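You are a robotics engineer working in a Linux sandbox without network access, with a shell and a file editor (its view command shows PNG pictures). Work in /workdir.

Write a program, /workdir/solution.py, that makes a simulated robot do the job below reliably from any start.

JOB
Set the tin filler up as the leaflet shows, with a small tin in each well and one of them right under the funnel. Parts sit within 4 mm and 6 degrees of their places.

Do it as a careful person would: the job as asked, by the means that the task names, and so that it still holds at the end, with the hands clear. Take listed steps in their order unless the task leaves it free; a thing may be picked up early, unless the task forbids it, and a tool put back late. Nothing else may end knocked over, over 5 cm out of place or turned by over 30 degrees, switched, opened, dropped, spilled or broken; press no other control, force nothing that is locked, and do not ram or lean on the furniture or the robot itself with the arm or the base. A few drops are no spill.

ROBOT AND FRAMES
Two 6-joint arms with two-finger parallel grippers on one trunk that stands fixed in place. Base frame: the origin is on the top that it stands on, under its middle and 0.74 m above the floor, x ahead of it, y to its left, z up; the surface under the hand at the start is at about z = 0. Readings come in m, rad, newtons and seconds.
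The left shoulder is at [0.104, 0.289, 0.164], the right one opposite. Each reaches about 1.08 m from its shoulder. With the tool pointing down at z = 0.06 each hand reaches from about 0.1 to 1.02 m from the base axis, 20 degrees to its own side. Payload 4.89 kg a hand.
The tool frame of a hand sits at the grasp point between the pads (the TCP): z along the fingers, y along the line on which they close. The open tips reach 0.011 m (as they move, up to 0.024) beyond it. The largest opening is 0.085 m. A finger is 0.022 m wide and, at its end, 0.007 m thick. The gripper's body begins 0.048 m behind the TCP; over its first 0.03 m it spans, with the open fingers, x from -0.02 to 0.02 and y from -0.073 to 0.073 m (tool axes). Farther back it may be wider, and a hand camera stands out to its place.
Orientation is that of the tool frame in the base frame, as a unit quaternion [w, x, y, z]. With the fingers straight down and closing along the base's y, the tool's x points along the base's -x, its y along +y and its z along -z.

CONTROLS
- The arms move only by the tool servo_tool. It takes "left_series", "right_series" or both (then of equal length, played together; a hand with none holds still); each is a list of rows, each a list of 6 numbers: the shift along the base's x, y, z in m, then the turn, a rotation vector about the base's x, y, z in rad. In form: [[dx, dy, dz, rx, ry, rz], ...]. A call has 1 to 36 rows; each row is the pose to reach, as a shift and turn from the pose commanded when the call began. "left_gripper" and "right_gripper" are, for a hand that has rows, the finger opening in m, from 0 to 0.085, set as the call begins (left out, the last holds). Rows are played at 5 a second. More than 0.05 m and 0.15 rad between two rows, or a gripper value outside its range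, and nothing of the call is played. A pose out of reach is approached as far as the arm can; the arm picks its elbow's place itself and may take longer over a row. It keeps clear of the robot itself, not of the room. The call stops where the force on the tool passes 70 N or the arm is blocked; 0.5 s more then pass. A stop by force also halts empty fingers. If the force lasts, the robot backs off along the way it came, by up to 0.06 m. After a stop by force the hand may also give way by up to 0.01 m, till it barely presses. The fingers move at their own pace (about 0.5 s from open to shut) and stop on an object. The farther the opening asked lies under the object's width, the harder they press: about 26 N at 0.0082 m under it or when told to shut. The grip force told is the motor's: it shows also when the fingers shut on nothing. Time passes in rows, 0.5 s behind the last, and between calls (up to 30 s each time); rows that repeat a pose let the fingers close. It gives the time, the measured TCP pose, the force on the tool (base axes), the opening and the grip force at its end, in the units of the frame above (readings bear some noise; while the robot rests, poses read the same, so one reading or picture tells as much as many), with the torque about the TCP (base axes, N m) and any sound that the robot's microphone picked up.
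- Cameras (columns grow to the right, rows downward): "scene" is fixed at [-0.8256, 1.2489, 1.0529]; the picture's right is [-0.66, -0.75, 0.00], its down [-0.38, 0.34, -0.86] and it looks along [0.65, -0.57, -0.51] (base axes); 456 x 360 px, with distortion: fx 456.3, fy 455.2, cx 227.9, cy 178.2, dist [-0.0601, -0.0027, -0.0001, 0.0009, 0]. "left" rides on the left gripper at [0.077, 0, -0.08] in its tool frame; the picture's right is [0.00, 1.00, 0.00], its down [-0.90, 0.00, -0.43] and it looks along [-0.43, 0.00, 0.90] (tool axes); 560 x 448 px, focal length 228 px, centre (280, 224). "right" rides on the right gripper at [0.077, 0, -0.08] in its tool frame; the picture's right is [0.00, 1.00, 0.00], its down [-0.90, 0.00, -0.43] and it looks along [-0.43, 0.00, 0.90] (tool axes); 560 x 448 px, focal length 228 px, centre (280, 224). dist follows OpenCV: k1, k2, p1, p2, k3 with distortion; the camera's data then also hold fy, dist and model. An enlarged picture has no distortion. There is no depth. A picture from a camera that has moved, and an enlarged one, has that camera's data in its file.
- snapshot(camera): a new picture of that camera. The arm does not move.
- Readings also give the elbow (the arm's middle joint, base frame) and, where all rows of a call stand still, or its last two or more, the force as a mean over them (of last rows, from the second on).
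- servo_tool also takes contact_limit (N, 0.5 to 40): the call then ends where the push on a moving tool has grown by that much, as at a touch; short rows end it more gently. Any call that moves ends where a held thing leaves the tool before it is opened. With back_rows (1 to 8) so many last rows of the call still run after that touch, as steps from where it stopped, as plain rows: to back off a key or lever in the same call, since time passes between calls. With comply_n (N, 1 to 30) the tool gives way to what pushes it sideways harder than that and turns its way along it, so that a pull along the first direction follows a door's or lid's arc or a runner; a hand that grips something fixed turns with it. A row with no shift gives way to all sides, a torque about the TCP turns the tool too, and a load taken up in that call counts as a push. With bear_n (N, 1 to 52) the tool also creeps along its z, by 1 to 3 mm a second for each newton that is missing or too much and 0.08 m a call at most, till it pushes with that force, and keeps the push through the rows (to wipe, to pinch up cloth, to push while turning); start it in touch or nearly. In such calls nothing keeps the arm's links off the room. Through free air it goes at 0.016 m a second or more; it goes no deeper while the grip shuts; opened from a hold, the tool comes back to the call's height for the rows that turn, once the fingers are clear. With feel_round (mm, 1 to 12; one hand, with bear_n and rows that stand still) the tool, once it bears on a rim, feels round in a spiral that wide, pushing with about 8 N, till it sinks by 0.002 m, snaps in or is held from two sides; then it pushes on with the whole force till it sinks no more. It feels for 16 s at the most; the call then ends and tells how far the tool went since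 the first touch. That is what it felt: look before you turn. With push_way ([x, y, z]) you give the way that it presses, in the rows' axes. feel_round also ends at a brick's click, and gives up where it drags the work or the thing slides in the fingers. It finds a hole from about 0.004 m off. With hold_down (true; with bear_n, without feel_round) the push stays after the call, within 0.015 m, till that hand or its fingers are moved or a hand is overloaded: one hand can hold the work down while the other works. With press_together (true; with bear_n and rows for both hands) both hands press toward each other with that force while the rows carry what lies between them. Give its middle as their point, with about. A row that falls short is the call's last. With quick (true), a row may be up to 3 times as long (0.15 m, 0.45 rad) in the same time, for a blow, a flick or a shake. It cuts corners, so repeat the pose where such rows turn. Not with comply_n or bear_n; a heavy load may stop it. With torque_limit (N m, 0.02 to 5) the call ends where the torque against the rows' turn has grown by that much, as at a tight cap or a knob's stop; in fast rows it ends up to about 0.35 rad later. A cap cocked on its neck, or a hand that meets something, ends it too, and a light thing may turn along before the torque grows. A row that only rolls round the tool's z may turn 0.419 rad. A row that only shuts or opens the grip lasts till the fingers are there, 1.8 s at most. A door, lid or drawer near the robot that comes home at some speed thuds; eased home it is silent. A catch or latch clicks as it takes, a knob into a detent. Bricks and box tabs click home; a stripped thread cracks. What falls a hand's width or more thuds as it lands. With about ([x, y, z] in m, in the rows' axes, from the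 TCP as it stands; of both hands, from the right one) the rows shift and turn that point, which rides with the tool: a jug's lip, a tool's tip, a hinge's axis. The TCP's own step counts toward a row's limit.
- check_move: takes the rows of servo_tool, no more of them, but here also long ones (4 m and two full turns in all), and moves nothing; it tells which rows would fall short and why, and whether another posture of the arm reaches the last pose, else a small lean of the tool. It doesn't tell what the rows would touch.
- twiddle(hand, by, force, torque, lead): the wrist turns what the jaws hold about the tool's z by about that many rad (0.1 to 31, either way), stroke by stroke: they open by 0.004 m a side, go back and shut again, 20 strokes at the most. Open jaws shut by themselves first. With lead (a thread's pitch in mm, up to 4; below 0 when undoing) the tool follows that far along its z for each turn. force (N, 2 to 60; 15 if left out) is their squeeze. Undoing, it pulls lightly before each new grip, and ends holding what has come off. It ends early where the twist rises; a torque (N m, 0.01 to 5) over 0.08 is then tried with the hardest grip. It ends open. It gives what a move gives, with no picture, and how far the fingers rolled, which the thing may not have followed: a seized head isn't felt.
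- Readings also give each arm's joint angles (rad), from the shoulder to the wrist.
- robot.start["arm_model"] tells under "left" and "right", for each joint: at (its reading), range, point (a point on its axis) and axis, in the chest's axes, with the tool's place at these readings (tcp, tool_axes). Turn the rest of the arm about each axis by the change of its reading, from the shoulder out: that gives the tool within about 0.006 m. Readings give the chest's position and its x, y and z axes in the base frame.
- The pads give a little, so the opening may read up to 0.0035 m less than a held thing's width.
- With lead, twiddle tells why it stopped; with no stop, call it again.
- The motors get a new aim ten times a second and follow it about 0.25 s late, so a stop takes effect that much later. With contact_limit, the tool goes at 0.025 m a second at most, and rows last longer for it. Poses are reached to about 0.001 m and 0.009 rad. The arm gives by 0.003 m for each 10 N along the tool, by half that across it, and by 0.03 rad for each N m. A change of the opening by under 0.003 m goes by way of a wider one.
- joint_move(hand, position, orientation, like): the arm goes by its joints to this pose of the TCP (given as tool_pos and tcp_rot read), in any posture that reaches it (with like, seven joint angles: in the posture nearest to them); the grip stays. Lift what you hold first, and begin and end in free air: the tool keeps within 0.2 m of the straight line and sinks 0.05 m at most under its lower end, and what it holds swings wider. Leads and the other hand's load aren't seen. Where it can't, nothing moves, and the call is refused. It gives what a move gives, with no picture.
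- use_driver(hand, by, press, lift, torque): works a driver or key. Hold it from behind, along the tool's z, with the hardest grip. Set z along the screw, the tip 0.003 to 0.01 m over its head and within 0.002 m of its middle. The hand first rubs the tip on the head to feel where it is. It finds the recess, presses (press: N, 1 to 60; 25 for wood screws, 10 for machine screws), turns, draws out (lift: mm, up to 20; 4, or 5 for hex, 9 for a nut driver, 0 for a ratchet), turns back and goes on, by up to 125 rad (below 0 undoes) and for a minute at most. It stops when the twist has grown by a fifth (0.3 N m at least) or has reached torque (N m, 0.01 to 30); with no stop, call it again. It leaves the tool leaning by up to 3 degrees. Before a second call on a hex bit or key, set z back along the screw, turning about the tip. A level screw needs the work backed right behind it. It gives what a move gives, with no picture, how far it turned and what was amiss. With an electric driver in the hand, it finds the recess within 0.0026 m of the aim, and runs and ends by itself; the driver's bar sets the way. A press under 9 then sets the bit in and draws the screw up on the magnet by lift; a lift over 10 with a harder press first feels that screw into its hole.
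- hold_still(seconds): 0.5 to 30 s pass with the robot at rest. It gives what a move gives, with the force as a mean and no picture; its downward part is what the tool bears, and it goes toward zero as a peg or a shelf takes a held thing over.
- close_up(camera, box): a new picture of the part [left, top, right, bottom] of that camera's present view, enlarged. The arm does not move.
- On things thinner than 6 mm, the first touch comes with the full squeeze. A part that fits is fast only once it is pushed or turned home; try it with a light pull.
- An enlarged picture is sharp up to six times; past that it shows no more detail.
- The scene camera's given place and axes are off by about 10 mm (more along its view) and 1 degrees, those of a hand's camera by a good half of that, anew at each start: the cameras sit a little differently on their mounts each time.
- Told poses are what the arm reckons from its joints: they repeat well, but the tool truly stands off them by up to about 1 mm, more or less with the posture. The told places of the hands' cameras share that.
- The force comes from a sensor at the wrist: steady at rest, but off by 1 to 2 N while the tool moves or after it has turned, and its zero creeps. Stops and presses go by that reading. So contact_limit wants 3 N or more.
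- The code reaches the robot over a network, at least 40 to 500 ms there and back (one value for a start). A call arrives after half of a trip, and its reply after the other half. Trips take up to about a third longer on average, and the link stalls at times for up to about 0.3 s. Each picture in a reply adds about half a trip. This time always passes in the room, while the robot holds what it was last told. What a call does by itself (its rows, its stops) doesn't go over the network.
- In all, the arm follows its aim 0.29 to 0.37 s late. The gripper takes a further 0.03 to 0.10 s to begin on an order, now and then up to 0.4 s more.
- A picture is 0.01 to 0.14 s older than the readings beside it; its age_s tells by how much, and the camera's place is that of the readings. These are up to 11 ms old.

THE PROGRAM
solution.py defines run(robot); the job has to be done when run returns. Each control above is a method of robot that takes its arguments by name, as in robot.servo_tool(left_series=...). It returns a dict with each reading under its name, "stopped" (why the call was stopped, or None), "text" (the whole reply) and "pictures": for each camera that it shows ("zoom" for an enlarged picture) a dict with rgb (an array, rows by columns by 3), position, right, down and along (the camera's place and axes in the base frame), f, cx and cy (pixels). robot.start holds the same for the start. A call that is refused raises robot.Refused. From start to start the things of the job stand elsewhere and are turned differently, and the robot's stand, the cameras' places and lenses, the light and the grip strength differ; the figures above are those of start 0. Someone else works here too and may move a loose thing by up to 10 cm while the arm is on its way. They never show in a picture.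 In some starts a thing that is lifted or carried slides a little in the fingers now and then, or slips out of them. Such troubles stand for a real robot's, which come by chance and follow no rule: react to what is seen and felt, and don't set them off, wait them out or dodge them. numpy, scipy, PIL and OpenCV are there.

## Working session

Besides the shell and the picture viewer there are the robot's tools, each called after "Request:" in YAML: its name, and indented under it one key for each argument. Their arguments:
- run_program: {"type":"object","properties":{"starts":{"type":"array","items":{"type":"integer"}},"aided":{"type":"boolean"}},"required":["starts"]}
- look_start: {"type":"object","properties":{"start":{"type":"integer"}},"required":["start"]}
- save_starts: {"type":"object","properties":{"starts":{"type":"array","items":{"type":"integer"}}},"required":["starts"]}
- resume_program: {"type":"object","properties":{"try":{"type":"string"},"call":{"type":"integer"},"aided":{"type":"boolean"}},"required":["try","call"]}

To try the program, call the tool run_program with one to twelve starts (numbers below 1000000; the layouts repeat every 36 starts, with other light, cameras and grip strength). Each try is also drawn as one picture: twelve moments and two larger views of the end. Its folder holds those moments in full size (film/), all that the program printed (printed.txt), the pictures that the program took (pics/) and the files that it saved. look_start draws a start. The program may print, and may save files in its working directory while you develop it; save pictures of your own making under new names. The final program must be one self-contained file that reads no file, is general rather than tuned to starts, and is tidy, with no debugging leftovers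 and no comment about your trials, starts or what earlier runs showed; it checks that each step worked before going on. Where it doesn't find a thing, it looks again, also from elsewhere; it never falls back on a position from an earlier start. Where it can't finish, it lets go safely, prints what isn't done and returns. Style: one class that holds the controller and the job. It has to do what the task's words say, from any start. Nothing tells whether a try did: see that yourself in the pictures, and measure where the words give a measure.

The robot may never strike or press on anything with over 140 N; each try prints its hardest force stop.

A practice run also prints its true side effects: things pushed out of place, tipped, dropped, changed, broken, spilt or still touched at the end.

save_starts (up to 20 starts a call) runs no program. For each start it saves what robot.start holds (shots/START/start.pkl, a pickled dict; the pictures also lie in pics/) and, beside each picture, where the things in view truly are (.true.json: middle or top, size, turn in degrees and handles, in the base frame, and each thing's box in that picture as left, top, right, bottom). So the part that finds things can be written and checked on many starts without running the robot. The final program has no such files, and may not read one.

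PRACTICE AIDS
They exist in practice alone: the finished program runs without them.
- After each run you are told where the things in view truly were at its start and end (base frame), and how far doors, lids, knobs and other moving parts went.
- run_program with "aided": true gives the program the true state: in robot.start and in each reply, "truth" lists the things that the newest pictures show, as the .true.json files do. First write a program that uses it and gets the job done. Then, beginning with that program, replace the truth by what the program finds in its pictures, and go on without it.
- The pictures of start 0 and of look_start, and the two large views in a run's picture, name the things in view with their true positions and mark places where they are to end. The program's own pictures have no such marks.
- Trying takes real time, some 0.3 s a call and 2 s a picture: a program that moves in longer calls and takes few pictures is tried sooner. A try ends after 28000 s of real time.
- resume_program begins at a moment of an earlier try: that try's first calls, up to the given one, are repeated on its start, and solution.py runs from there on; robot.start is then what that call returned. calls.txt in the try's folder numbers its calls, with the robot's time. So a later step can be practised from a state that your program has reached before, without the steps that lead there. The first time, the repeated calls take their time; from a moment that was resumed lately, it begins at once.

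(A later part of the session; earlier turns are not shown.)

Request:
run_program:
  starts: [216,217,218,219,220,221,222]

```text
start 216: the program ran to its end; ended at 827 s after 385 calls; force stops 0; side effects: none; picture: runs/024_start216/film.png
truly, at the start (base frame, m): filler base middle [0.308, 0.087, 0.018], turned 9.0 degrees; turntable middle [0.415, -0.195, 0.028], turned -65.0 degrees; small tin middle [0.273, -0.123, 0.015], turned -90.0 degrees; small tin middle [0.16, -0.166, 0.01], turned 175.0 degrees; small tin middle [0.249, -0.282, 0.015], turned -148.0 degrees; filler post middle [0.258, 0.397, 0.056], turned -91.0 degrees; filler post middle [0.256, 0.337, 0.056], turned -91.0 degrees; funnel bridge middle [0.37, 0.479, 0.023], turned -2.0 degrees; dropping funnel middle [0.342, 0.265, 0.033], turned 110.0 degrees; plunger middle [0.277, 0.271, 0.04], turned -150.0 degrees; filler leaflet middle [0.64, -0.105, 0.133], turned -90.0 degrees; grey parts tray middle [0.368, 0.409, 0.045], turned -91.0 degrees; pink sock middle [0.615, 0.308, 0.016], its own corners (two of the hem, then the upper outer ends) [[0.684, 0.298, 0.01], [0.577, 0.288, 0.049], [0.658, 0.307, 0.002], [0.659, 0.252, 0.009]], the middle of its top edge [0.611, 0.352, 0.001], 40% lying open; pink sock middle [0.547, 0.601, 0.011], its own corners (two of the hem, then the upper outer ends) [[0.469, 0.563, 0.003], [0.573, 0.598, 0.019], [0.566, 0.584, 0.002], [0.55, 0.603, 0.001]], the middle of its top edge [0.549, 0.682, 0.005], 45% lying open; black parts tray middle [0.365, -0.195, 0.006], turned -90.0 degrees; cream muslin middle [0.33, 0.604, 0.017], its own corners [[0.439, 0.57, 0.001], [0.339, 0.588, 0.001], [0.252, 0.687, 0.002], [0.359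, 0.556, 0.051]], 24% lying open
truly, at the end (base frame, m): filler base middle [0.308, 0.087, 0.018], turned 9.0 degrees; turntable middle [0.311, 0.069, 0.037], turned 9.0 degrees; small tin middle [0.358, 0.051, 0.028], turned -65.0 degrees; small tin middle [0.272, 0.038, 0.028], turned -161.0 degrees; small tin middle [0.304, 0.119, 0.028], turned -108.0 degrees; filler post middle [0.407, 0.136, 0.065], turned -129.0 degrees; filler post middle [0.2, 0.102, 0.065], turned -130.0 degrees; funnel bridge middle [0.303, 0.119, 0.104], turned 9.0 degrees; dropping funnel middle [0.304, 0.119, 0.105], turned 55.0 degrees; plunger middle [0.303, 0.119, 0.132], turned 48.0 degrees
Setback: a tin has been moved
The tin filler is set up.

start 217: the program ran to its end; ended at 841 s after 375 calls; force stops 0; side effects: none; picture: runs/024_start217/film.png
truly, at the start (base frame, m): filler base middle [0.355, 0.095, 0.018], turned -90.0 degrees; turntable middle [0.417, -0.219, 0.028], turned -70.0 degrees; small tin middle [0.133, -0.053, 0.01], turned 115.0 degrees; small tin middle [0.276, -0.206, 0.015], turned -95.0 degrees; small tin middle [0.128, -0.251, 0.01], turned 87.0 degrees; filler post middle [0.264, 0.402, 0.056], turned -95.0 degrees; filler post middle [0.259, 0.342, 0.056], turned -95.0 degrees; funnel bridge middle [0.345, 0.483, 0.023], turned -8.0 degrees; dropping funnel middle [0.494, 0.287, 0.058], turned -97.0 degrees; filler leaflet middle [0.64, -0.105, 0.133], turned -90.0 degrees; pink sock middle [0.615, 0.308, 0.016], its own corners (two of the hem, then the upper outer ends) [[0.684, 0.298, 0.01], [0.577, 0.288, 0.049], [0.658, 0.307, 0.002], [0.659, 0.252, 0.009]], the middle of its top edge [0.611, 0.352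, 0.001], 40% lying open; pink sock middle [0.547, 0.601, 0.011], its own corners (two of the hem, then the upper outer ends) [[0.469, 0.563, 0.003], [0.573, 0.598, 0.019], [0.566, 0.584, 0.002], [0.55, 0.603, 0.001]], the middle of its top edge [0.549, 0.682, 0.005], 45% lying open; door lever middle [0.772, 0.811, 0.281], turned to -0.0 degrees (shut 0.0, open 40.0); black parts tray middle [0.368, -0.214, 0.006], turned -95.0 degrees; grey parts tray middle [0.375, 0.407, 0.045], turned -95.0 degrees
truly, at the end (base frame, m): filler base middle [0.355, 0.095, 0.018], turned -90.0 degrees; turntable middle [0.337, 0.095, 0.037], turned -90.0 degrees; small tin middle [0.313, 0.052, 0.028], turned 145.0 degrees; small tin middle [0.388, 0.095, 0.028], turned -65.0 degrees; small tin middle [0.313, 0.138, 0.028], turned 134.0 degrees; filler post middle [0.387, -0.01, 0.065], turned -173.0 degrees; filler post middle [0.387, 0.2, 0.065], turned -107.0 degrees; funnel bridge middle [0.387, 0.095, 0.104], turned -90.0 degrees; dropping funnel middle [0.387, 0.095, 0.105], turned -132.0 degrees; plunger middle [0.387, 0.095, 0.132], turned 123.0 degrees
truly, parts that move: door lever turns from 0 (shut) to 40 (open) degrees: -0 at the start, -0 to -0 on the way, -0 at the end
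Setback: a post slipped out of the fingers
The tin filler is set up.

start 218: the program ran to its end; ended at 1036 s after 423 calls; force stops 0; side effects: none; picture: runs/024_start218/film.png
truly, at the start (base frame, m): filler base middle [0.366, 0.045, 0.018], turned -90.0 degrees; turntable middle [0.415, -0.245, 0.028], turned -65.0 degrees; small tin middle [0.248, -0.305, 0.015], turned -14.0 degrees; filler post middle [0.249, 0.327, 0.056], turned -85.0 degrees; filler post middle [0.255, 0.267, 0.056], turned -85.0 degrees; funnel bridge middle [0.179, 0.259, 0.012], turned 89.0 degrees; dropping funnel middle [0.452, 0.311, 0.06], turned -85.0 degrees; plunger middle [0.321, 0.257, 0.034], turned -126.0 degrees; filler leaflet middle [0.645, -0.154, 0.133], turned -89.0 degrees; pink sock middle [0.615, 0.258, 0.016], its own corners (two of the hem, then the upper outer ends) [[0.684, 0.248, 0.01], [0.577, 0.238, 0.049], [0.658, 0.257, 0.002], [0.659, 0.202, 0.009]], the middle of its top edge [0.611, 0.302, 0.001], 40% lying open; black parts tray middle [0.365, -0.245, 0.006], turned -90.0 degrees; grey parts tray middle [0.357, 0.352, 0.045], turned -85.0 degrees; pink sock middle [0.547, 0.551, 0.011], its own corners (two of the hem, then the upper outer ends) [[0.469, 0.513, 0.003], [0.573, 0.548, 0.019], [0.566, 0.534, 0.002], [0.55, 0.553, 0.001]], the middle of its top edge [0.549, 0.632, 0.005], 45% lying open
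truly, at the end (base frame, m): filler base middle [0.366, 0.045, 0.018], turned -90.0 degrees; turntable middle [0.349, 0.044, 0.037], turned 30.0 degrees; small tin middle [0.324, 0.001, 0.028], turned 43.0 degrees; small tin middle [0.399, 0.045, 0.028], turned -78.0 degrees; small tin middle [0.324, 0.088, 0.028], turned 45.0 degrees; filler post middle [0.399, -0.06, 0.065], turned -144.0 degrees; filler post middle [0.398, 0.15, 0.065], turned -98.0 degrees; funnel bridge middle [0.398, 0.045, 0.104], turned 90.0 degrees; dropping funnel middle [0.398, 0.044, 0.105], turned -115.0 degrees; plunger middle [0.399, 0.045, 0.132], turned 174.0 degrees
Setback: a bridge has been moved
The tin filler is set up.

start 219: the program ran to its end; ended at 839 s after 392 calls; force stops 0; side effects: none; picture: runs/024_start219/film.png
truly, at the start (base frame, m): filler base middle [0.319, -0.013, 0.018], turned -94.0 degrees; turntable middle [0.415, -0.295, 0.028], turned -65.0 degrees; small tin middle [0.128, -0.21, 0.01], turned 46.0 degrees; small tin middle [0.16, -0.338, 0.01], turned 109.0 degrees; small tin middle [0.273, -0.367, 0.015], turned -90.0 degrees; filler post middle [0.276, 0.279, 0.056], turned -88.0 degrees; filler post middle [0.279, 0.219, 0.056], turned -88.0 degrees; funnel bridge middle [0.383, 0.368, 0.023], turned 2.0 degrees; dropping funnel middle [0.427, 0.197, 0.058], turned -107.0 degrees; filler leaflet middle [0.645, -0.23, 0.133], turned -90.0 degrees; pink sock middle [0.615, 0.208, 0.016], its own corners (two of the hem, then the upper outer ends) [[0.684, 0.198, 0.01], [0.577, 0.188, 0.049], [0.658, 0.207, 0.002], [0.659, 0.152, 0.009]], the middle of its top edge [0.611, 0.252, 0.001], 40% lying open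; black parts tray middle [0.365, -0.295, 0.006], turned -90.0 degrees; grey parts tray middle [0.386, 0.298, 0.045], turned -88.0 degrees; green face cloth middle [0.329, -0.525, 0.031], its own corners [[0.356, -0.48, 0.003], [0.256, -0.492, 0.003], [0.268, -0.575, 0.003], [0.434, -0.518, 0.005]], 18% lying open
truly, at the end (base frame, m): filler base middle [0.319, -0.013, 0.018], turned -94.0 degrees; turntable middle [0.301, -0.012, 0.037], turned 27.0 degrees; small tin middle [0.274, -0.053, 0.028], turned 72.0 degrees; small tin middle [0.279, 0.033, 0.028], turned 177.0 degrees; small tin middle [0.351, -0.015, 0.028], turned -22.0 degrees; filler post middle [0.344, -0.119, 0.065], turned -126.0 degrees; filler post middle [0.358, 0.09, 0.065], turned -103.0 degrees; funnel bridge middle [0.352, -0.015, 0.104], turned -94.0 degrees; dropping funnel middle [0.351, -0.015, 0.105], turned -133.0 degrees; plunger middle [0.351, -0.014, 0.132], turned 102.0 degrees
The tin filler is set up.

start 220: the program ran to its end; ended at 722 s after 325 calls; force stops 0; side effects: none; picture: runs/024_start220/film.png
truly, at the start (base frame, m): filler base middle [0.33, 0.08, 0.018], turned -94.0 degrees; turntable middle [0.425, -0.223, 0.028], turned 165.0 degrees; small tin middle [0.125, -0.061, 0.01], turned -54.0 degrees; small tin middle [0.07, -0.21, 0.01], turned 3.0 degrees; small tin middle [0.273, -0.267, 0.015], turned -90.0 degrees; filler post middle [0.27, 0.382, 0.056], turned -85.0 degrees; filler post middle [0.275, 0.322, 0.056], turned -85.0 degrees; funnel bridge middle [0.372, 0.477, 0.023], turned 5.0 degrees; dropping funnel middle [0.472, 0.366, 0.06], turned -85.0 degrees; plunger middle [0.036, 0.137, 0.029],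 turned -147.0 degrees; filler leaflet middle [0.64, -0.105, 0.133], turned -90.0 degrees; pink sock middle [0.615, 0.308, 0.016], its own corners (two of the hem, then the upper outer ends) [[0.684, 0.298, 0.01], [0.577, 0.288, 0.049], [0.658, 0.307, 0.002], [0.659, 0.252, 0.009]], the middle of its top edge [0.611, 0.352, 0.001], 40% lying open; pink sock middle [0.547, 0.601, 0.011], its own corners (two of the hem, then the upper outer ends) [[0.469, 0.563, 0.003], [0.573, 0.598, 0.019], [0.566, 0.584, 0.002], [0.55, 0.603, 0.001]], the middle of its top edge [0.549, 0.682, 0.005], 45% lying open; grey parts tray middle [0.378, 0.407, 0.045], turned -85.0 degrees; black parts tray middle [0.365, -0.195, 0.006], turned -90.0 degrees; cream muslin middle [0.33, 0.604, 0.017], its own corners [[0.439, 0.57, 0.001], [0.339, 0.588, 0.001], [0.252, 0.687, 0.002], [0.359, 0.556, 0.051]], 24% lying open
truly, at the end (base frame, m): filler base middle [0.33, 0.08, 0.018], turned -94.0 degrees; turntable middle [0.313, 0.081, 0.037], turned 146.0 degrees; small tin middle [0.285, 0.04, 0.028], turned -29.0 degrees; small tin middle [0.292, 0.126, 0.028], turned 43.0 degrees; small tin middle [0.363, 0.077, 0.028], turned -64.0 degrees; filler post middle [0.355, -0.028, 0.065], turned 139.0 degrees; filler post middle [0.371, 0.182, 0.065], turned -105.0 degrees; funnel bridge middle [0.363, 0.077, 0.104], turned -94.0 degrees; dropping funnel middle [0.362, 0.078, 0.105], turned -131.0 degrees; plunger middle [0.363, 0.077, 0.132], turned 116.0 degrees
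truly, parts that move: door lever turns from 0 (shut) to 40 (open) degrees: -0 at the start, -0 to -0 on the way, -0 at the end
The tin filler is set up.

start 221: the program ran to its end; ended at 702 s after 325 calls; force stops 0; side effects: none; picture: runs/024_start221/film.png
truly, at the start (base frame, m): filler base middle [0.382, 0.098, 0.018], turned -94.0 degrees; turntable middle [0.405, -0.21, 0.028], turned -59.0 degrees; small tin middle [0.256, -0.154, 0.015], turned -84.0 degrees; small tin middle [0.264, -0.225, 0.015], turned -84.0 degrees; small tin middle [0.271, -0.297, 0.015], turned -84.0 degrees; filler post middle [0.252, 0.374, 0.056], turned -89.0 degrees; filler post middle [0.254, 0.314, 0.056], turned -89.0 degrees; funnel bridge middle [0.428, 0.486, 0.02], turned -176.0 degrees; dropping funnel middle [0.453, 0.344, 0.06], turned -89.0 degrees; filler leaflet middle [0.64, -0.04, 0.133], turned -90.0 degrees; grey parts tray middle [0.362, 0.392, 0.045], turned -89.0 degrees; pink sock middle [0.615, 0.308, 0.016], its own corners (two of the hem, then the upper outer ends) [[0.684, 0.298, 0.01], [0.577, 0.288, 0.049], [0.658, 0.307, 0.002], [0.659, 0.252, 0.009]], the middle of its top edge [0.611, 0.352, 0.001], 40% lying open; pink sock middle [0.547, 0.601, 0.011], its own corners (two of the hem, then the upper outer ends) [[0.469, 0.563, 0.003], [0.573, 0.598, 0.019], [0.566, 0.584, 0.002], [0.55, 0.603, 0.001]], the middle of its top edge [0.549, 0.682, 0.005], 45% lying open; cream muslin middle [0.33, 0.604, 0.017], its own corners [[0.439, 0.57, 0.001], [0.339, 0.588, 0.001], [0.252, 0.687, 0.002], [0.359, 0.556, 0.051]], 24% lying open; black parts tray middle [0.355, -0.216, 0.006], turned -84.0 degrees
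truly, at the end (base frame, m): filler base middle [0.382, 0.098, 0.018], turned -94.0 degrees; turntable middle [0.364, 0.099, 0.037], turned 26.0 degrees; small tin middle [0.337, 0.057, 0.028], turned -59.0 degrees; small tin middle [0.414, 0.095, 0.028], turned -44.0 degrees; small tin middle [0.343, 0.143, 0.028], turned -43.0 degrees; filler post middle [0.406, -0.01, 0.065], turned -157.0 degrees; filler post middle [0.421, 0.2, 0.065], turned -104.0 degrees; funnel bridge middle [0.414, 0.095, 0.104], turned 86.0 degrees; dropping funnel middle [0.414, 0.095, 0.105], turned -123.0 degrees; plunger middle [0.413, 0.095, 0.132], turned 131.0 degrees
The tin filler is set up.

start 222: the program ran to its end; ended at 811 s after 380 calls; force stops 0; side effects: none; picture: runs/024_start222/film.png
truly, at the start (base frame, m): filler base middle [0.324, 0.066, 0.018], turned 175.0 degrees; turntable middle [0.365, -0.245, 0.028], turned -65.0 degrees; small tin middle [0.116, -0.067, 0.01], turned -50.0 degrees; small tin middle [0.032, -0.175, 0.01], turned 166.0 degrees; filler post middle [0.205, 0.276, 0.056], turned -92.0 degrees; funnel bridge middle [0.319, 0.418, 0.023], turned -2.0 degrees; dropping funnel middle [0.406, 0.295, 0.06], turned -92.0 degrees; plunger middle [0.301, 0.298, 0.065], turned -92.0 degrees; filler leaflet middle [0.59, -0.155, 0.133], turned -90.0 degrees; pink sock middle [0.497, 0.552, 0.011], its own corners (two of the hem, then the upper outer ends) [[0.419, 0.514, 0.003], [0.522, 0.548, 0.019], [0.516, 0.534, 0.002], [0.5, 0.554, 0.001]], the middle of its top edge [0.499, 0.632, 0.005], 45% lying open; door lever middle [0.722, 0.762, 0.281], turned to -0.0 degrees (shut 0.0, open 40.0); pink sock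 middle [0.565, 0.259, 0.016], its own corners (two of the hem, then the upper outer ends) [[0.634, 0.248, 0.01], [0.527, 0.239, 0.049], [0.608, 0.257, 0.002], [0.609, 0.202, 0.009]], the middle of its top edge [0.561, 0.302, 0.001], 40% lying open; grey parts tray middle [0.317, 0.348, 0.045], turned -92.0 degrees; black parts tray middle [0.315, -0.245, 0.006], turned -90.0 degrees; cream muslin middle [0.28, 0.554, 0.017], its own corners [[0.389, 0.52, 0.001], [0.289, 0.539, 0.001], [0.201, 0.637, 0.002], [0.309, 0.506, 0.051]], 24% lying open
truly, at the end (base frame, m): filler base middle [0.324, 0.066, 0.018], turned 175.0 degrees; turntable middle [0.325, 0.084, 0.037], turned -65.0 degrees; small tin middle [0.322, 0.035, 0.028], turned -25.0 degrees; small tin middle [0.284, 0.113, 0.028], turned 161.0 degrees; small tin middle [0.37, 0.105, 0.028], turned -64.0 degrees; filler post middle [0.216, 0.043, 0.065], turned -144.0 degrees; filler post middle [0.426, 0.025, 0.065], turned -120.0 degrees; funnel bridge middle [0.322, 0.034, 0.104], turned -5.0 degrees; dropping funnel middle [0.321, 0.034, 0.105], turned -138.0 degrees; plunger middle [0.321, 0.034, 0.132], turned -136.0 degrees
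truly, parts that move: door lever turns from 0 (shut) to 40 (open) degrees: -0 at the start, -0 to -0 on the way, -0 at the end
Setback: a funnel is not where it was
The tin filler is set up.
```

View /workdir/runs/024_start217/film.png

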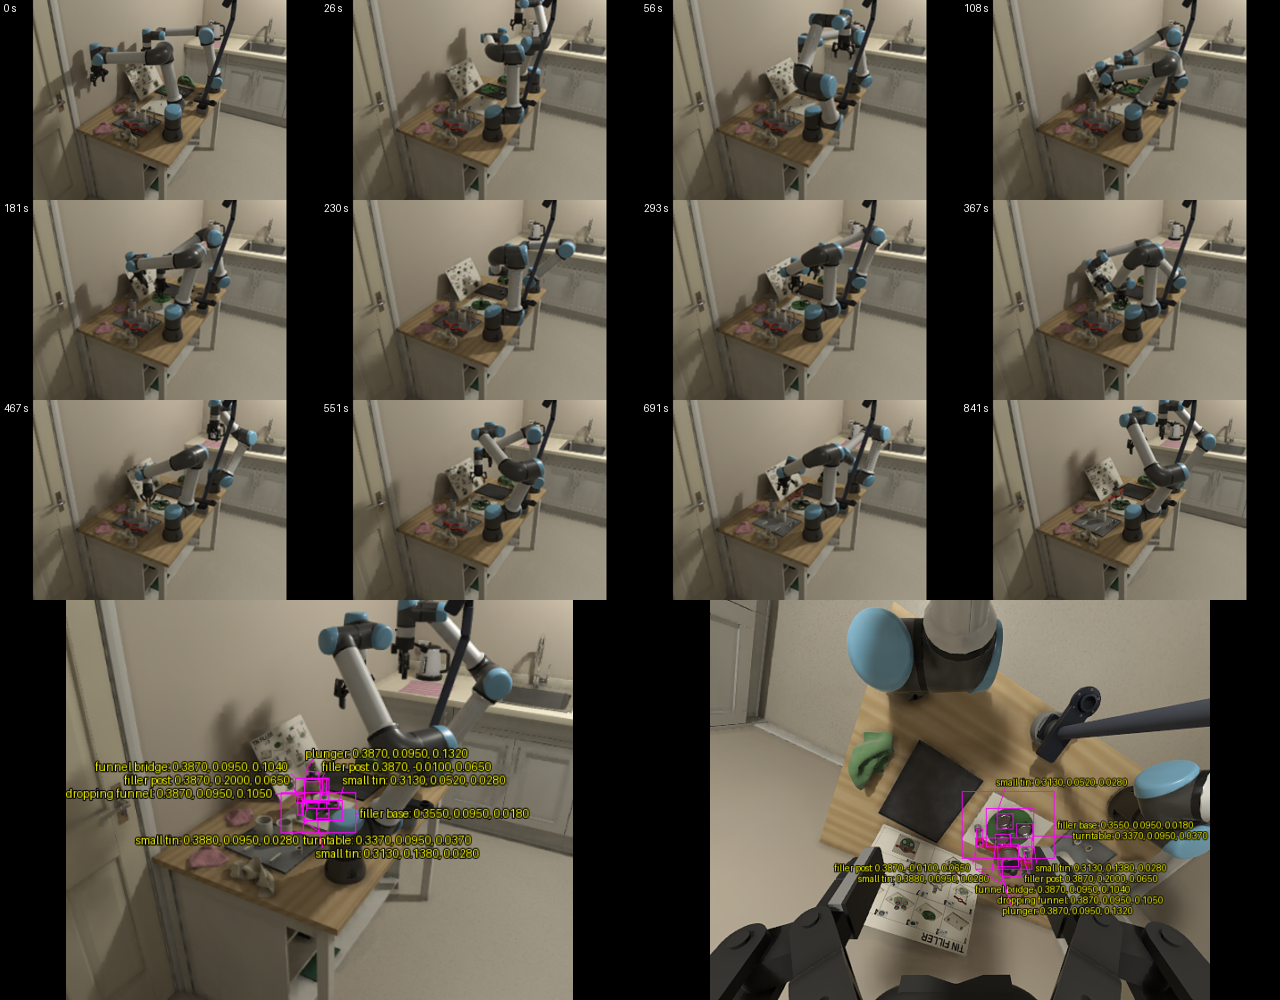

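```bash
cd /workdir; cp solution.py solution_024.py; ls runs/024_start217; head -c 900 runs/024_start217/calls.txt; for r in runs/024*; do echo $r; grep -i -c -E 'thud' $r/calls.txt; done; df -h /workdir | tail -1; ls start0 start0/pics; ls *.png v | head -30
```

```text
calls.txt
film
film.png
pics
printed.txt
solution.py
1 2.4 s servo_tool
2 3.6 s servo_tool
3 7.9 s servo_tool
4 10.1 s servo_tool
5 10.2 s snapshot
6 10.4 s close_up
7 10.7 s close_up
8 15.8 s servo_tool
9 15.9 s snapshot
10 16.1 s close_up
11 16.4 s close_up
12 16.6 s close_up
13 16.8 s close_up
14 19.9 s servo_tool
15 20.0 s snapshot
16 20.2 s close_up
17 20.4 s close_up
18 20.7 s close_up
19 20.9 s close_up
20 26.3 s servo_tool
21 27.7 s servo_tool
22 27.8 s snapshot
23 28.0 s close_up
24 28.2 s close_up
25 28.5 s close_up
26 28.7 s close_up
27 35.9 s servo_tool
28 37.7 s servo_tool
29 40.8 s servo_tool
30 40.9 s snapshot
31 41.1 s close_up
32 46.3 s servo_tool
33 46.4 s snapshot
34 46.7 s close_up
35 46.9 s close_up
36 47.1 s close_up
37 50.1 s servo_tool
38 50.2 s snapshot
39 50.4 s close_up
40 50.7 s close_up
41 56.1 s servo_tool
42 57.5 s servo_tool
43 57.6 s snapshot
44 57.8 s close_up
45 58.0 s close_up
46 58.3 s close_up
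47 90.5 runs/024_start216
0
runs/024_start217
0
runs/024_start218
0
runs/024_start219
0
runs/024_start220
0
runs/024_start221
0
runs/024_start222
0
/dev/vda        252G  7.7G   74G  10% /
start0:
pics

start0/pics:
000_left.json
000_left.png
000_right.json
000_right.png
000_scene.json
000_scene.png
v:
a.png
b.png
c0.txt
c1.txt
known0.pkl
known1.pkl
known10.pkl
known11.pkl
known12.pkl
known13.pkl
known14.pkl
known15.pkl
known16.pkl
known17.pkl
known18.pkl
known19.pkl
known2.pkl
known20.pkl
known21.pkl
known22.pkl
known23.pkl
known24.pkl
known25.pkl
known26.pkl
known27.pkl
known28.pkl
known29.pkl
known3.pkl
known30.pklls: cannot access '*.png': No such file or directory
```

Request:
run_program:
  starts: [223,224,225,226,227,228,229]

```text
start 223: the program ran to its end; ended at 827 s after 392 calls; force stops 0; side effects: none; picture: runs/025_start223/film.png
truly, at the start (base frame, m): filler base middle [0.265, -0.049, 0.018], turned -166.0 degrees; turntable middle [0.365, -0.345, 0.028], turned -65.0 degrees; small tin middle [0.104, -0.247, 0.01], turned 2.0 degrees; small tin middle [0.223, -0.345, 0.015], turned -90.0 degrees; small tin middle [0.223, -0.417, 0.015], turned -90.0 degrees; filler post middle [0.228, 0.235, 0.056], turned -94.0 degrees; filler post middle [0.224, 0.175, 0.056], turned -94.0 degrees; funnel bridge middle [0.343, 0.313, 0.023], turned -4.0 degrees; dropping funnel middle [0.425, 0.188, 0.06], turned -94.0 degrees; plunger middle [0.32, 0.194, 0.065], turned -94.0 degrees; green face cloth middle [0.28, -0.575, 0.031], its own corners [[0.306, -0.53, 0.003], [0.206, -0.542, 0.003], [0.218, -0.625, 0.003], [0.384, -0.568, 0.005]], 18% lying open; pink sock middle [0.565, 0.159, 0.016], its own corners (two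 of the hem, then the upper outer ends) [[0.634, 0.148, 0.01], [0.527, 0.139, 0.049], [0.608, 0.157, 0.002], [0.609, 0.102, 0.009]], the middle of its top edge [0.561, 0.202, 0.001], 40% lying open; filler leaflet middle [0.59, -0.255, 0.133], turned -90.0 degrees; grey parts tray middle [0.338, 0.243, 0.045], turned -94.0 degrees; black parts tray middle [0.315, -0.345, 0.006], turned -90.0 degrees
truly, at the end (base frame, m): filler base middle [0.265, -0.049, 0.018], turned -166.0 degrees; turntable middle [0.261, -0.031, 0.037], turned -46.0 degrees; small tin middle [0.273, -0.08, 0.028], turned 31.0 degrees; small tin middle [0.212, -0.017, 0.028], turned -77.0 degrees; small tin middle [0.297, 0.003, 0.028], turned -61.0 degrees; filler post middle [0.17, -0.105, 0.065], turned -112.0 degrees; filler post middle [0.374, -0.055, 0.065], turned -121.0 degrees; funnel bridge middle [0.273, -0.08, 0.104], turned 14.0 degrees; dropping funnel middle [0.273, -0.081, 0.105], turned -129.0 degrees; plunger middle [0.273, -0.08, 0.132], turned -125.0 degrees
truly, parts that move: door lever turns from 0 (shut) to 40 (open) degrees: -0 at the start, -0 to -0 on the way, -0 at the end
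The tin filler is set up.

start 224: the program ran to its end; ended at 936 s after 388 calls; force stops 0; side effects: none; picture: runs/025_start224/film.png
truly, at the start (base frame, m): filler base middle [0.322, 0.055, 0.018], turned -84.0 degrees; turntable middle [0.365, -0.245, 0.028], turned -65.0 degrees; small tin middle [0.196, -0.156, 0.015], turned 102.0 degrees; small tin middle [0.223, -0.245, 0.015], turned -90.0 degrees; small tin middle [0.027, -0.278, 0.01], turned -84.0 degrees; funnel bridge middle [0.322, 0.423, 0.023], turned 4.0 degrees; dropping funnel middle [0.421, 0.31, 0.06], turned -86.0 degrees; plunger middle [0.134, 0.033, 0.029], turned -19.0 degrees; pink sock middle [0.565, 0.258, 0.016], its own corners (two of the hem, then the upper outer ends) [[0.634, 0.248, 0.01], [0.527, 0.238, 0.049], [0.608, 0.257, 0.002], [0.609, 0.202, 0.009]], the middle of its top edge [0.561, 0.302, 0.001], 40% lying open; filler leaflet middle [0.59, -0.155, 0.133], turned -90.0 degrees; grey parts tray middle [0.328, 0.353, 0.045], turned -86.0 degrees; pink sock middle [0.497, 0.551, 0.011], its own corners (two of the hem, then the upper outer ends) [[0.419, 0.513, 0.003], [0.523, 0.548, 0.019], [0.516, 0.534, 0.002], [0.5, 0.553, 0.001]], the middle of its top edge [0.499, 0.632, 0.005], 45% lying open; black parts tray middle [0.315, -0.245, 0.006], turned -90.0 degrees; cream muslin middle [0.28, 0.554, 0.017], its own corners [[0.389, 0.52, 0.001], [0.289, 0.538, 0.001], [0.202, 0.637, 0.002], [0.309, 0.506, 0.051]], 24% lying open
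truly, at the end (base frame, m): filler base middle [0.322, 0.055, 0.018], turned -84.0 degrees; turntable middle [0.304, 0.052, 0.037], turned -84.0 degrees; small tin middle [0.285, 0.006, 0.028], turned 123.0 degrees; small tin middle [0.355, 0.057, 0.028], turned -54.0 degrees; small tin middle [0.276, 0.092, 0.028], turned -19.0 degrees; filler post middle [0.366, -0.046, 0.065], turned -150.0 degrees; filler post middle [0.343, 0.162, 0.065], turned -108.0 degrees; funnel bridge middle [0.355, 0.058, 0.104], turned -84.0 degrees; dropping funnel middle [0.355, 0.058, 0.105], turned -122.0 degrees; plunger middle [0.354, 0.058, 0.132], turned 81.0 degrees
Setback: a turntable has been moved
The tin filler is set up.

start 225: the program ran to its end; ended at 948 s after 427 calls; force stops 0; side effects: none; picture: runs/025_start225/film.png
truly, at the start (base frame, m): filler base middle [0.382, -0.021, 0.018], turned 171.0 degrees; turntable middle [0.415, -0.295, 0.028], turned -65.0 degrees; small tin middle [0.273, -0.223, 0.015], turned -90.0 degrees; small tin middle [0.088, -0.222, 0.01], turned 47.0 degrees; small tin middle [0.252, -0.3, 0.015], turned -110.0 degrees; filler post middle [0.257, 0.273, 0.056], turned -91.0 degrees; filler post middle [0.256, 0.213, 0.056], turned -91.0 degrees; funnel bridge middle [0.256, 0.393, 0.02], turned -179.0 degrees; dropping funnel middle [0.457, 0.233, 0.06], turned -91.0 degrees; plunger middle [0.08, 0.2, 0.029], turned -172.0 degrees; filler leaflet middle [0.64, -0.205, 0.133], turned -90.0 degrees; pink sock middle [0.615, 0.209, 0.016], its own corners (two of the hem, then the upper outer ends) [[0.684, 0.198, 0.01], [0.577, 0.189, 0.049], [0.658, 0.207, 0.002], [0.659, 0.152, 0.009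]], the middle of its top edge [0.611, 0.253, 0.001], 40% lying open; grey parts tray middle [0.368, 0.285, 0.045], turned -91.0 degrees; black parts tray middle [0.365, -0.295, 0.006], turned -90.0 degrees; pink sock middle [0.547, 0.502, 0.011], its own corners (two of the hem, then the upper outer ends) [[0.469, 0.464, 0.003], [0.572, 0.498, 0.019], [0.566, 0.484, 0.002], [0.55, 0.504, 0.001]], the middle of its top edge [0.549, 0.582, 0.005], 45% lying open
truly, at the end (base frame, m): filler base middle [0.382, -0.021, 0.018], turned 171.0 degrees; turntable middle [0.385, -0.003, 0.037], turned -69.0 degrees; small tin middle [0.377, -0.053, 0.028], turned -70.0 degrees; small tin middle [0.346, 0.028, 0.028], turned 119.0 degrees; small tin middle [0.431, 0.014, 0.028], turned -75.0 degrees; filler post middle [0.481, -0.069, 0.065], turned -134.0 degrees; filler post middle [0.274, -0.036, 0.065], turned -106.0 degrees; funnel bridge middle [0.377, -0.053, 0.104], turned -9.0 degrees; dropping funnel middle [0.377, -0.052, 0.105], turned -133.0 degrees; plunger middle [0.377, -0.053, 0.132], turned -135.0 degrees
Setback: a tin has been moved
The tin filler is set up.

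start 226: the program ran to its end; ended at 930 s after 419 calls; force stops 0; side effects: none; picture: runs/025_start226/film.png
truly, at the start (base frame, m): filler base middle [0.373, 0.051, 0.018], turned -91.0 degrees; turntable middle [0.375, -0.229, 0.028], turned -67.0 degrees; small tin middle [0.236, -0.153, 0.015], turned -92.0 degrees; small tin middle [0.149, -0.176, 0.01], turned 175.0 degrees; small tin middle [0.231, -0.297, 0.015], turned -92.0 degrees; filler post middle [0.272, 0.273, 0.056], turned -95.0 degrees; funnel bridge middle [0.492, 0.402, 0.021], turned -18.0 degrees; dropping funnel middle [0.387, 0.208, 0.034], turned -42.0 degrees; filler leaflet middle [0.605, -0.27, 0.133], turned -92.0 degrees; grey parts tray middle [0.388, 0.339, 0.045], turned -95.0 degrees; pink sock middle [0.615, 0.258, 0.016], its own corners (two of the hem, then the upper outer ends) [[0.684, 0.248, 0.01], [0.577, 0.238, 0.049], [0.658, 0.257, 0.002], [0.659, 0.202, 0.009]], the middle of its top edge [0.611, 0.302, 0.001], 40% lying open; pink sock middle [0.547, 0.551, 0.011], its own corners (two of the hem, then the upper outer ends) [[0.469, 0.513, 0.003], [0.573, 0.548, 0.019], [0.566, 0.534, 0.002], [0.55, 0.553, 0.001]], the middle of its top edge [0.549, 0.632, 0.005], 45% lying open; black parts tray middle [0.326, -0.228, 0.006], turned -92.0 degrees; cream muslin middle [0.33, 0.554, 0.017], its own corners [[0.439, 0.52, 0.001], [0.339, 0.538, 0.001], [0.252, 0.637, 0.002], [0.359, 0.506, 0.051]], 24% lying open
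truly, at the end (base frame, m): filler base middle [0.373, 0.051, 0.018], turned -91.0 degrees; turntable middle [0.355, 0.051, 0.037], turned -91.0 degrees; small tin middle [0.405, 0.05, 0.028], turned -63.0 degrees; small tin middle [0.33, 0.009, 0.028], turned -157.0 degrees; small tin middle [0.331, 0.095, 0.028], turned -49.0 degrees; filler post middle [0.403, -0.055, 0.065], turned -155.0 degrees; filler post middle [0.407, 0.155, 0.065], turned -114.0 degrees; funnel bridge middle [0.405, 0.05, 0.104], turned -91.0 degrees; dropping funnel middle [0.405, 0.051, 0.105], turned 136.0 degrees; plunger middle [0.405, 0.05, 0.132], turned 119.0 degrees
Setback: a turntable has been moved
The tin filler is set up.

start 227: the program ran to its end; ended at 854 s after 384 calls; force stops 0; side effects: none; picture: runs/025_start227/film.png
truly, at the start (base frame, m): filler base middle [0.336, 0.085, 0.018], turned -85.0 degrees; turntable middle [0.415, -0.195, 0.028], turned -65.0 degrees; small tin middle [0.139, -0.14, 0.01], turned -45.0 degrees; small tin middle [0.273, -0.267, 0.015], turned -90.0 degrees; filler post middle [0.247, 0.38, 0.056], turned -89.0 degrees; filler post middle [0.248, 0.32, 0.056], turned -89.0 degrees; funnel bridge middle [0.251, 0.461, 0.021], turned -9.0 degrees; dropping funnel middle [0.401, 0.254, 0.03], turned 175.0 degrees; plunger middle [0.309, 0.314, 0.034], turned -137.0 degrees; filler leaflet middle [0.64, -0.105, 0.133], turned -90.0 degrees; black parts tray middle [0.365, -0.195, 0.006], turned -90.0 degrees; pink sock middle [0.615, 0.308, 0.016], its own corners (two of the hem, then the upper outer ends) [[0.684, 0.298, 0.01], [0.577, 0.288, 0.049], [0.658, 0.307, 0.002], [0.659, 0.252,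 0.009]], the middle of its top edge [0.611, 0.352, 0.001], 40% lying open; pink sock middle [0.547, 0.601, 0.011], its own corners (two of the hem, then the upper outer ends) [[0.469, 0.563, 0.003], [0.573, 0.598, 0.019], [0.566, 0.584, 0.002], [0.55, 0.603, 0.001]], the middle of its top edge [0.549, 0.682, 0.005], 45% lying open; grey parts tray middle [0.357, 0.397, 0.045], turned -89.0 degrees; door lever middle [0.772, 0.811, 0.281], turned to -0.0 degrees (shut 0.0, open 40.0); green face cloth middle [0.329, -0.425, 0.031], its own corners [[0.356, -0.38, 0.003], [0.256, -0.392, 0.003], [0.268, -0.475, 0.003], [0.434, -0.418, 0.005]], 18% lying open
truly, at the end (base frame, m): filler base middle [0.336, 0.085, 0.018], turned -85.0 degrees; turntable middle [0.319, 0.083, 0.037], turned -85.0 degrees; small tin middle [0.368, 0.087, 0.028], turned -10.0 degrees; small tin middle [0.297, 0.038, 0.028], turned -70.0 degrees; small tin middle [0.29, 0.125, 0.028], turned -55.0 degrees; filler post middle [0.377, -0.017, 0.065], turned -163.0 degrees; filler post middle [0.36, 0.192, 0.065], turned -100.0 degrees; funnel bridge middle [0.368, 0.088, 0.104], turned -85.0 degrees; dropping funnel middle [0.368, 0.087, 0.105], turned -159.0 degrees; plunger middle [0.368, 0.088, 0.132], turned -149.0 degrees
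truly, parts that move: door lever turns from 0 (shut) to 40 (open) degrees: -0 at the start, -0 to -0 on the way, -0 at the end
The tin filler is set up.

start 228: the program ran to its end; ended at 760 s after 325 calls; force stops 0; side effects: none; picture: runs/025_start228/film.png
truly, at the start (base frame, m): filler base middle [0.256, 0.097, 0.018], turned -19.0 degrees; turntable middle [0.415, -0.195, 0.028], turned -65.0 degrees; small tin middle [0.141, -0.098, 0.01], turned -100.0 degrees; small tin middle [0.115, -0.244, 0.01], turned 31.0 degrees; small tin middle [0.273, -0.267, 0.015], turned -90.0 degrees; filler post middle [0.259, 0.379, 0.056], turned -89.0 degrees; filler post middle [0.26, 0.319, 0.056], turned -89.0 degrees; funnel bridge middle [0.368, 0.466, 0.023], turned 1.0 degrees; dropping funnel middle [0.57, 0.196, 0.053], turned -99.0 degrees; plunger middle [0.355, 0.346, 0.065], turned -89.0 degrees; filler leaflet middle [0.64, -0.105, 0.133], turned -90.0 degrees; grey parts tray middle [0.369, 0.396, 0.045], turned -89.0 degrees; pink sock middle [0.615, 0.308, 0.016], its own corners (two of the hem, then the upper outer ends) [[0.684, 0.298, 0.01], [0.577, 0.288, 0.049], [0.658, 0.307, 0.002], [0.659, 0.252, 0.009]], the middle of its top edge [0.611, 0.352, 0.001], 40% lying open; pink sock middle [0.547, 0.601, 0.011], its own corners (two of the hem, then the upper outer ends) [[0.469, 0.563, 0.003], [0.573, 0.598, 0.019], [0.566, 0.584, 0.002], [0.55, 0.603, 0.001]], the middle of its top edge [0.549, 0.682, 0.005], 45% lying open; black parts tray middle [0.365, -0.195, 0.006], turned -90.0 degrees; cream muslin middle [0.33, 0.604, 0.017], its own corners [[0.439, 0.57, 0.001], [0.339, 0.588, 0.001], [0.252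, 0.687, 0.002], [0.359, 0.556, 0.051]], 24% lying open
truly, at the end (base frame, m): filler base middle [0.256, 0.097, 0.018], turned -19.0 degrees; turntable middle [0.25, 0.079, 0.037], turned -19.0 degrees; small tin middle [0.283, 0.042, 0.028], turned -74.0 degrees; small tin middle [0.267, 0.127, 0.028], turned 72.0 degrees; small tin middle [0.201, 0.07, 0.028], turned -79.0 degrees; filler post middle [0.366, 0.093, 0.065], turned -109.0 degrees; filler post middle [0.167, 0.16, 0.065], turned -127.0 degrees; funnel bridge middle [0.267, 0.127, 0.104], turned -19.0 degrees; dropping funnel middle [0.267, 0.128, 0.105], turned -121.0 degrees; plunger middle [0.267, 0.127, 0.132], turned -139.0 degrees
The tin filler is set up.

start 229: the program ran to its end; ended at 747 s after 325 calls; force stops 0; side effects: none; picture: runs/025_start229/film.png
truly, at the start (base frame, m): filler base middle [0.398, 0.087, 0.018], turned -95.0 degrees; turntable middle [0.415, -0.195, 0.028], turned -65.0 degrees; small tin middle [0.176, -0.05, 0.01], turned -98.0 degrees; small tin middle [0.273, -0.195, 0.015], turned -90.0 degrees; filler post middle [0.252, 0.398, 0.056], turned -95.0 degrees; filler post middle [0.247, 0.338, 0.056], turned -95.0 degrees; funnel bridge middle [0.368, 0.474, 0.023], turned -5.0 degrees; dropping funnel middle [0.495, 0.286, 0.058], turned 174.0 degrees; plunger middle [0.143, 0.273, 0.029], turned -88.0 degrees; filler leaflet middle [0.64, -0.105, 0.133], turned -90.0 degrees; pink sock middle [0.615, 0.308, 0.016], its own corners (two of the hem, then the upper outer ends) [[0.684, 0.298, 0.01], [0.577, 0.288, 0.049], [0.658, 0.307, 0.002], [0.659, 0.252, 0.009]], the middle of its top edge [0.611, 0.352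, 0.001], 40% lying open; grey parts tray middle [0.363, 0.404, 0.045], turned -95.0 degrees; black parts tray middle [0.365, -0.195, 0.006], turned -90.0 degrees; pink sock middle [0.547, 0.601, 0.011], its own corners (two of the hem, then the upper outer ends) [[0.469, 0.563, 0.003], [0.573, 0.598, 0.019], [0.566, 0.584, 0.002], [0.55, 0.603, 0.001]], the middle of its top edge [0.549, 0.682, 0.005], 45% lying open; cream muslin middle [0.33, 0.604, 0.017], its own corners [[0.439, 0.57, 0.001], [0.339, 0.588, 0.001], [0.252, 0.687, 0.002], [0.359, 0.556, 0.051]], 24% lying open
truly, at the end (base frame, m): filler base middle [0.398, 0.087, 0.018], turned -95.0 degrees; turntable middle [0.381, 0.088, 0.037], turned 25.0 degrees; small tin middle [0.352, 0.048, 0.028], turned -73.0 degrees; small tin middle [0.431, 0.084, 0.028], turned -65.0 degrees; small tin middle [0.36, 0.134, 0.028], turned -51.0 degrees; filler post middle [0.422, -0.021, 0.065], turned 136.0 degrees; filler post middle [0.439, 0.189, 0.065], turned -109.0 degrees; funnel bridge middle [0.431, 0.084, 0.104], turned -95.0 degrees; dropping funnel middle [0.43, 0.084, 0.105], turned 145.0 degrees; plunger middle [0.43, 0.084, 0.132], turned 131.0 degrees
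The tin filler is set up.
```

```bash
cd /workdir && cat > last.py <<'EOF'
import sys,glob,cv2,numpy as np
ims=[]
for r in sorted(sum((glob.glob(f'runs/{a}_*') for a in sys.argv[1:]),[])):
    f=sorted(glob.glob(r+'/pics/*.png'))[-1]; im=cv2.resize(cv2.imread(f)[::-1,::-1],(380,304),interpolation=cv2.INTER_AREA)
    cv2.putText(im,r[-3:]+' '+f.split('/')[-1],(5,18),0,0.55,(0,255,255),2); ims.append(im)
while len(ims)%4: ims.append(0*ims[0])
cv2.imwrite('v/a.png',np.vstack([np.hstack(ims[i:i+4]) for i in range(0,len(ims),4)]))
EOF
python3 last.py 024 025
```

```text
(no output)
```

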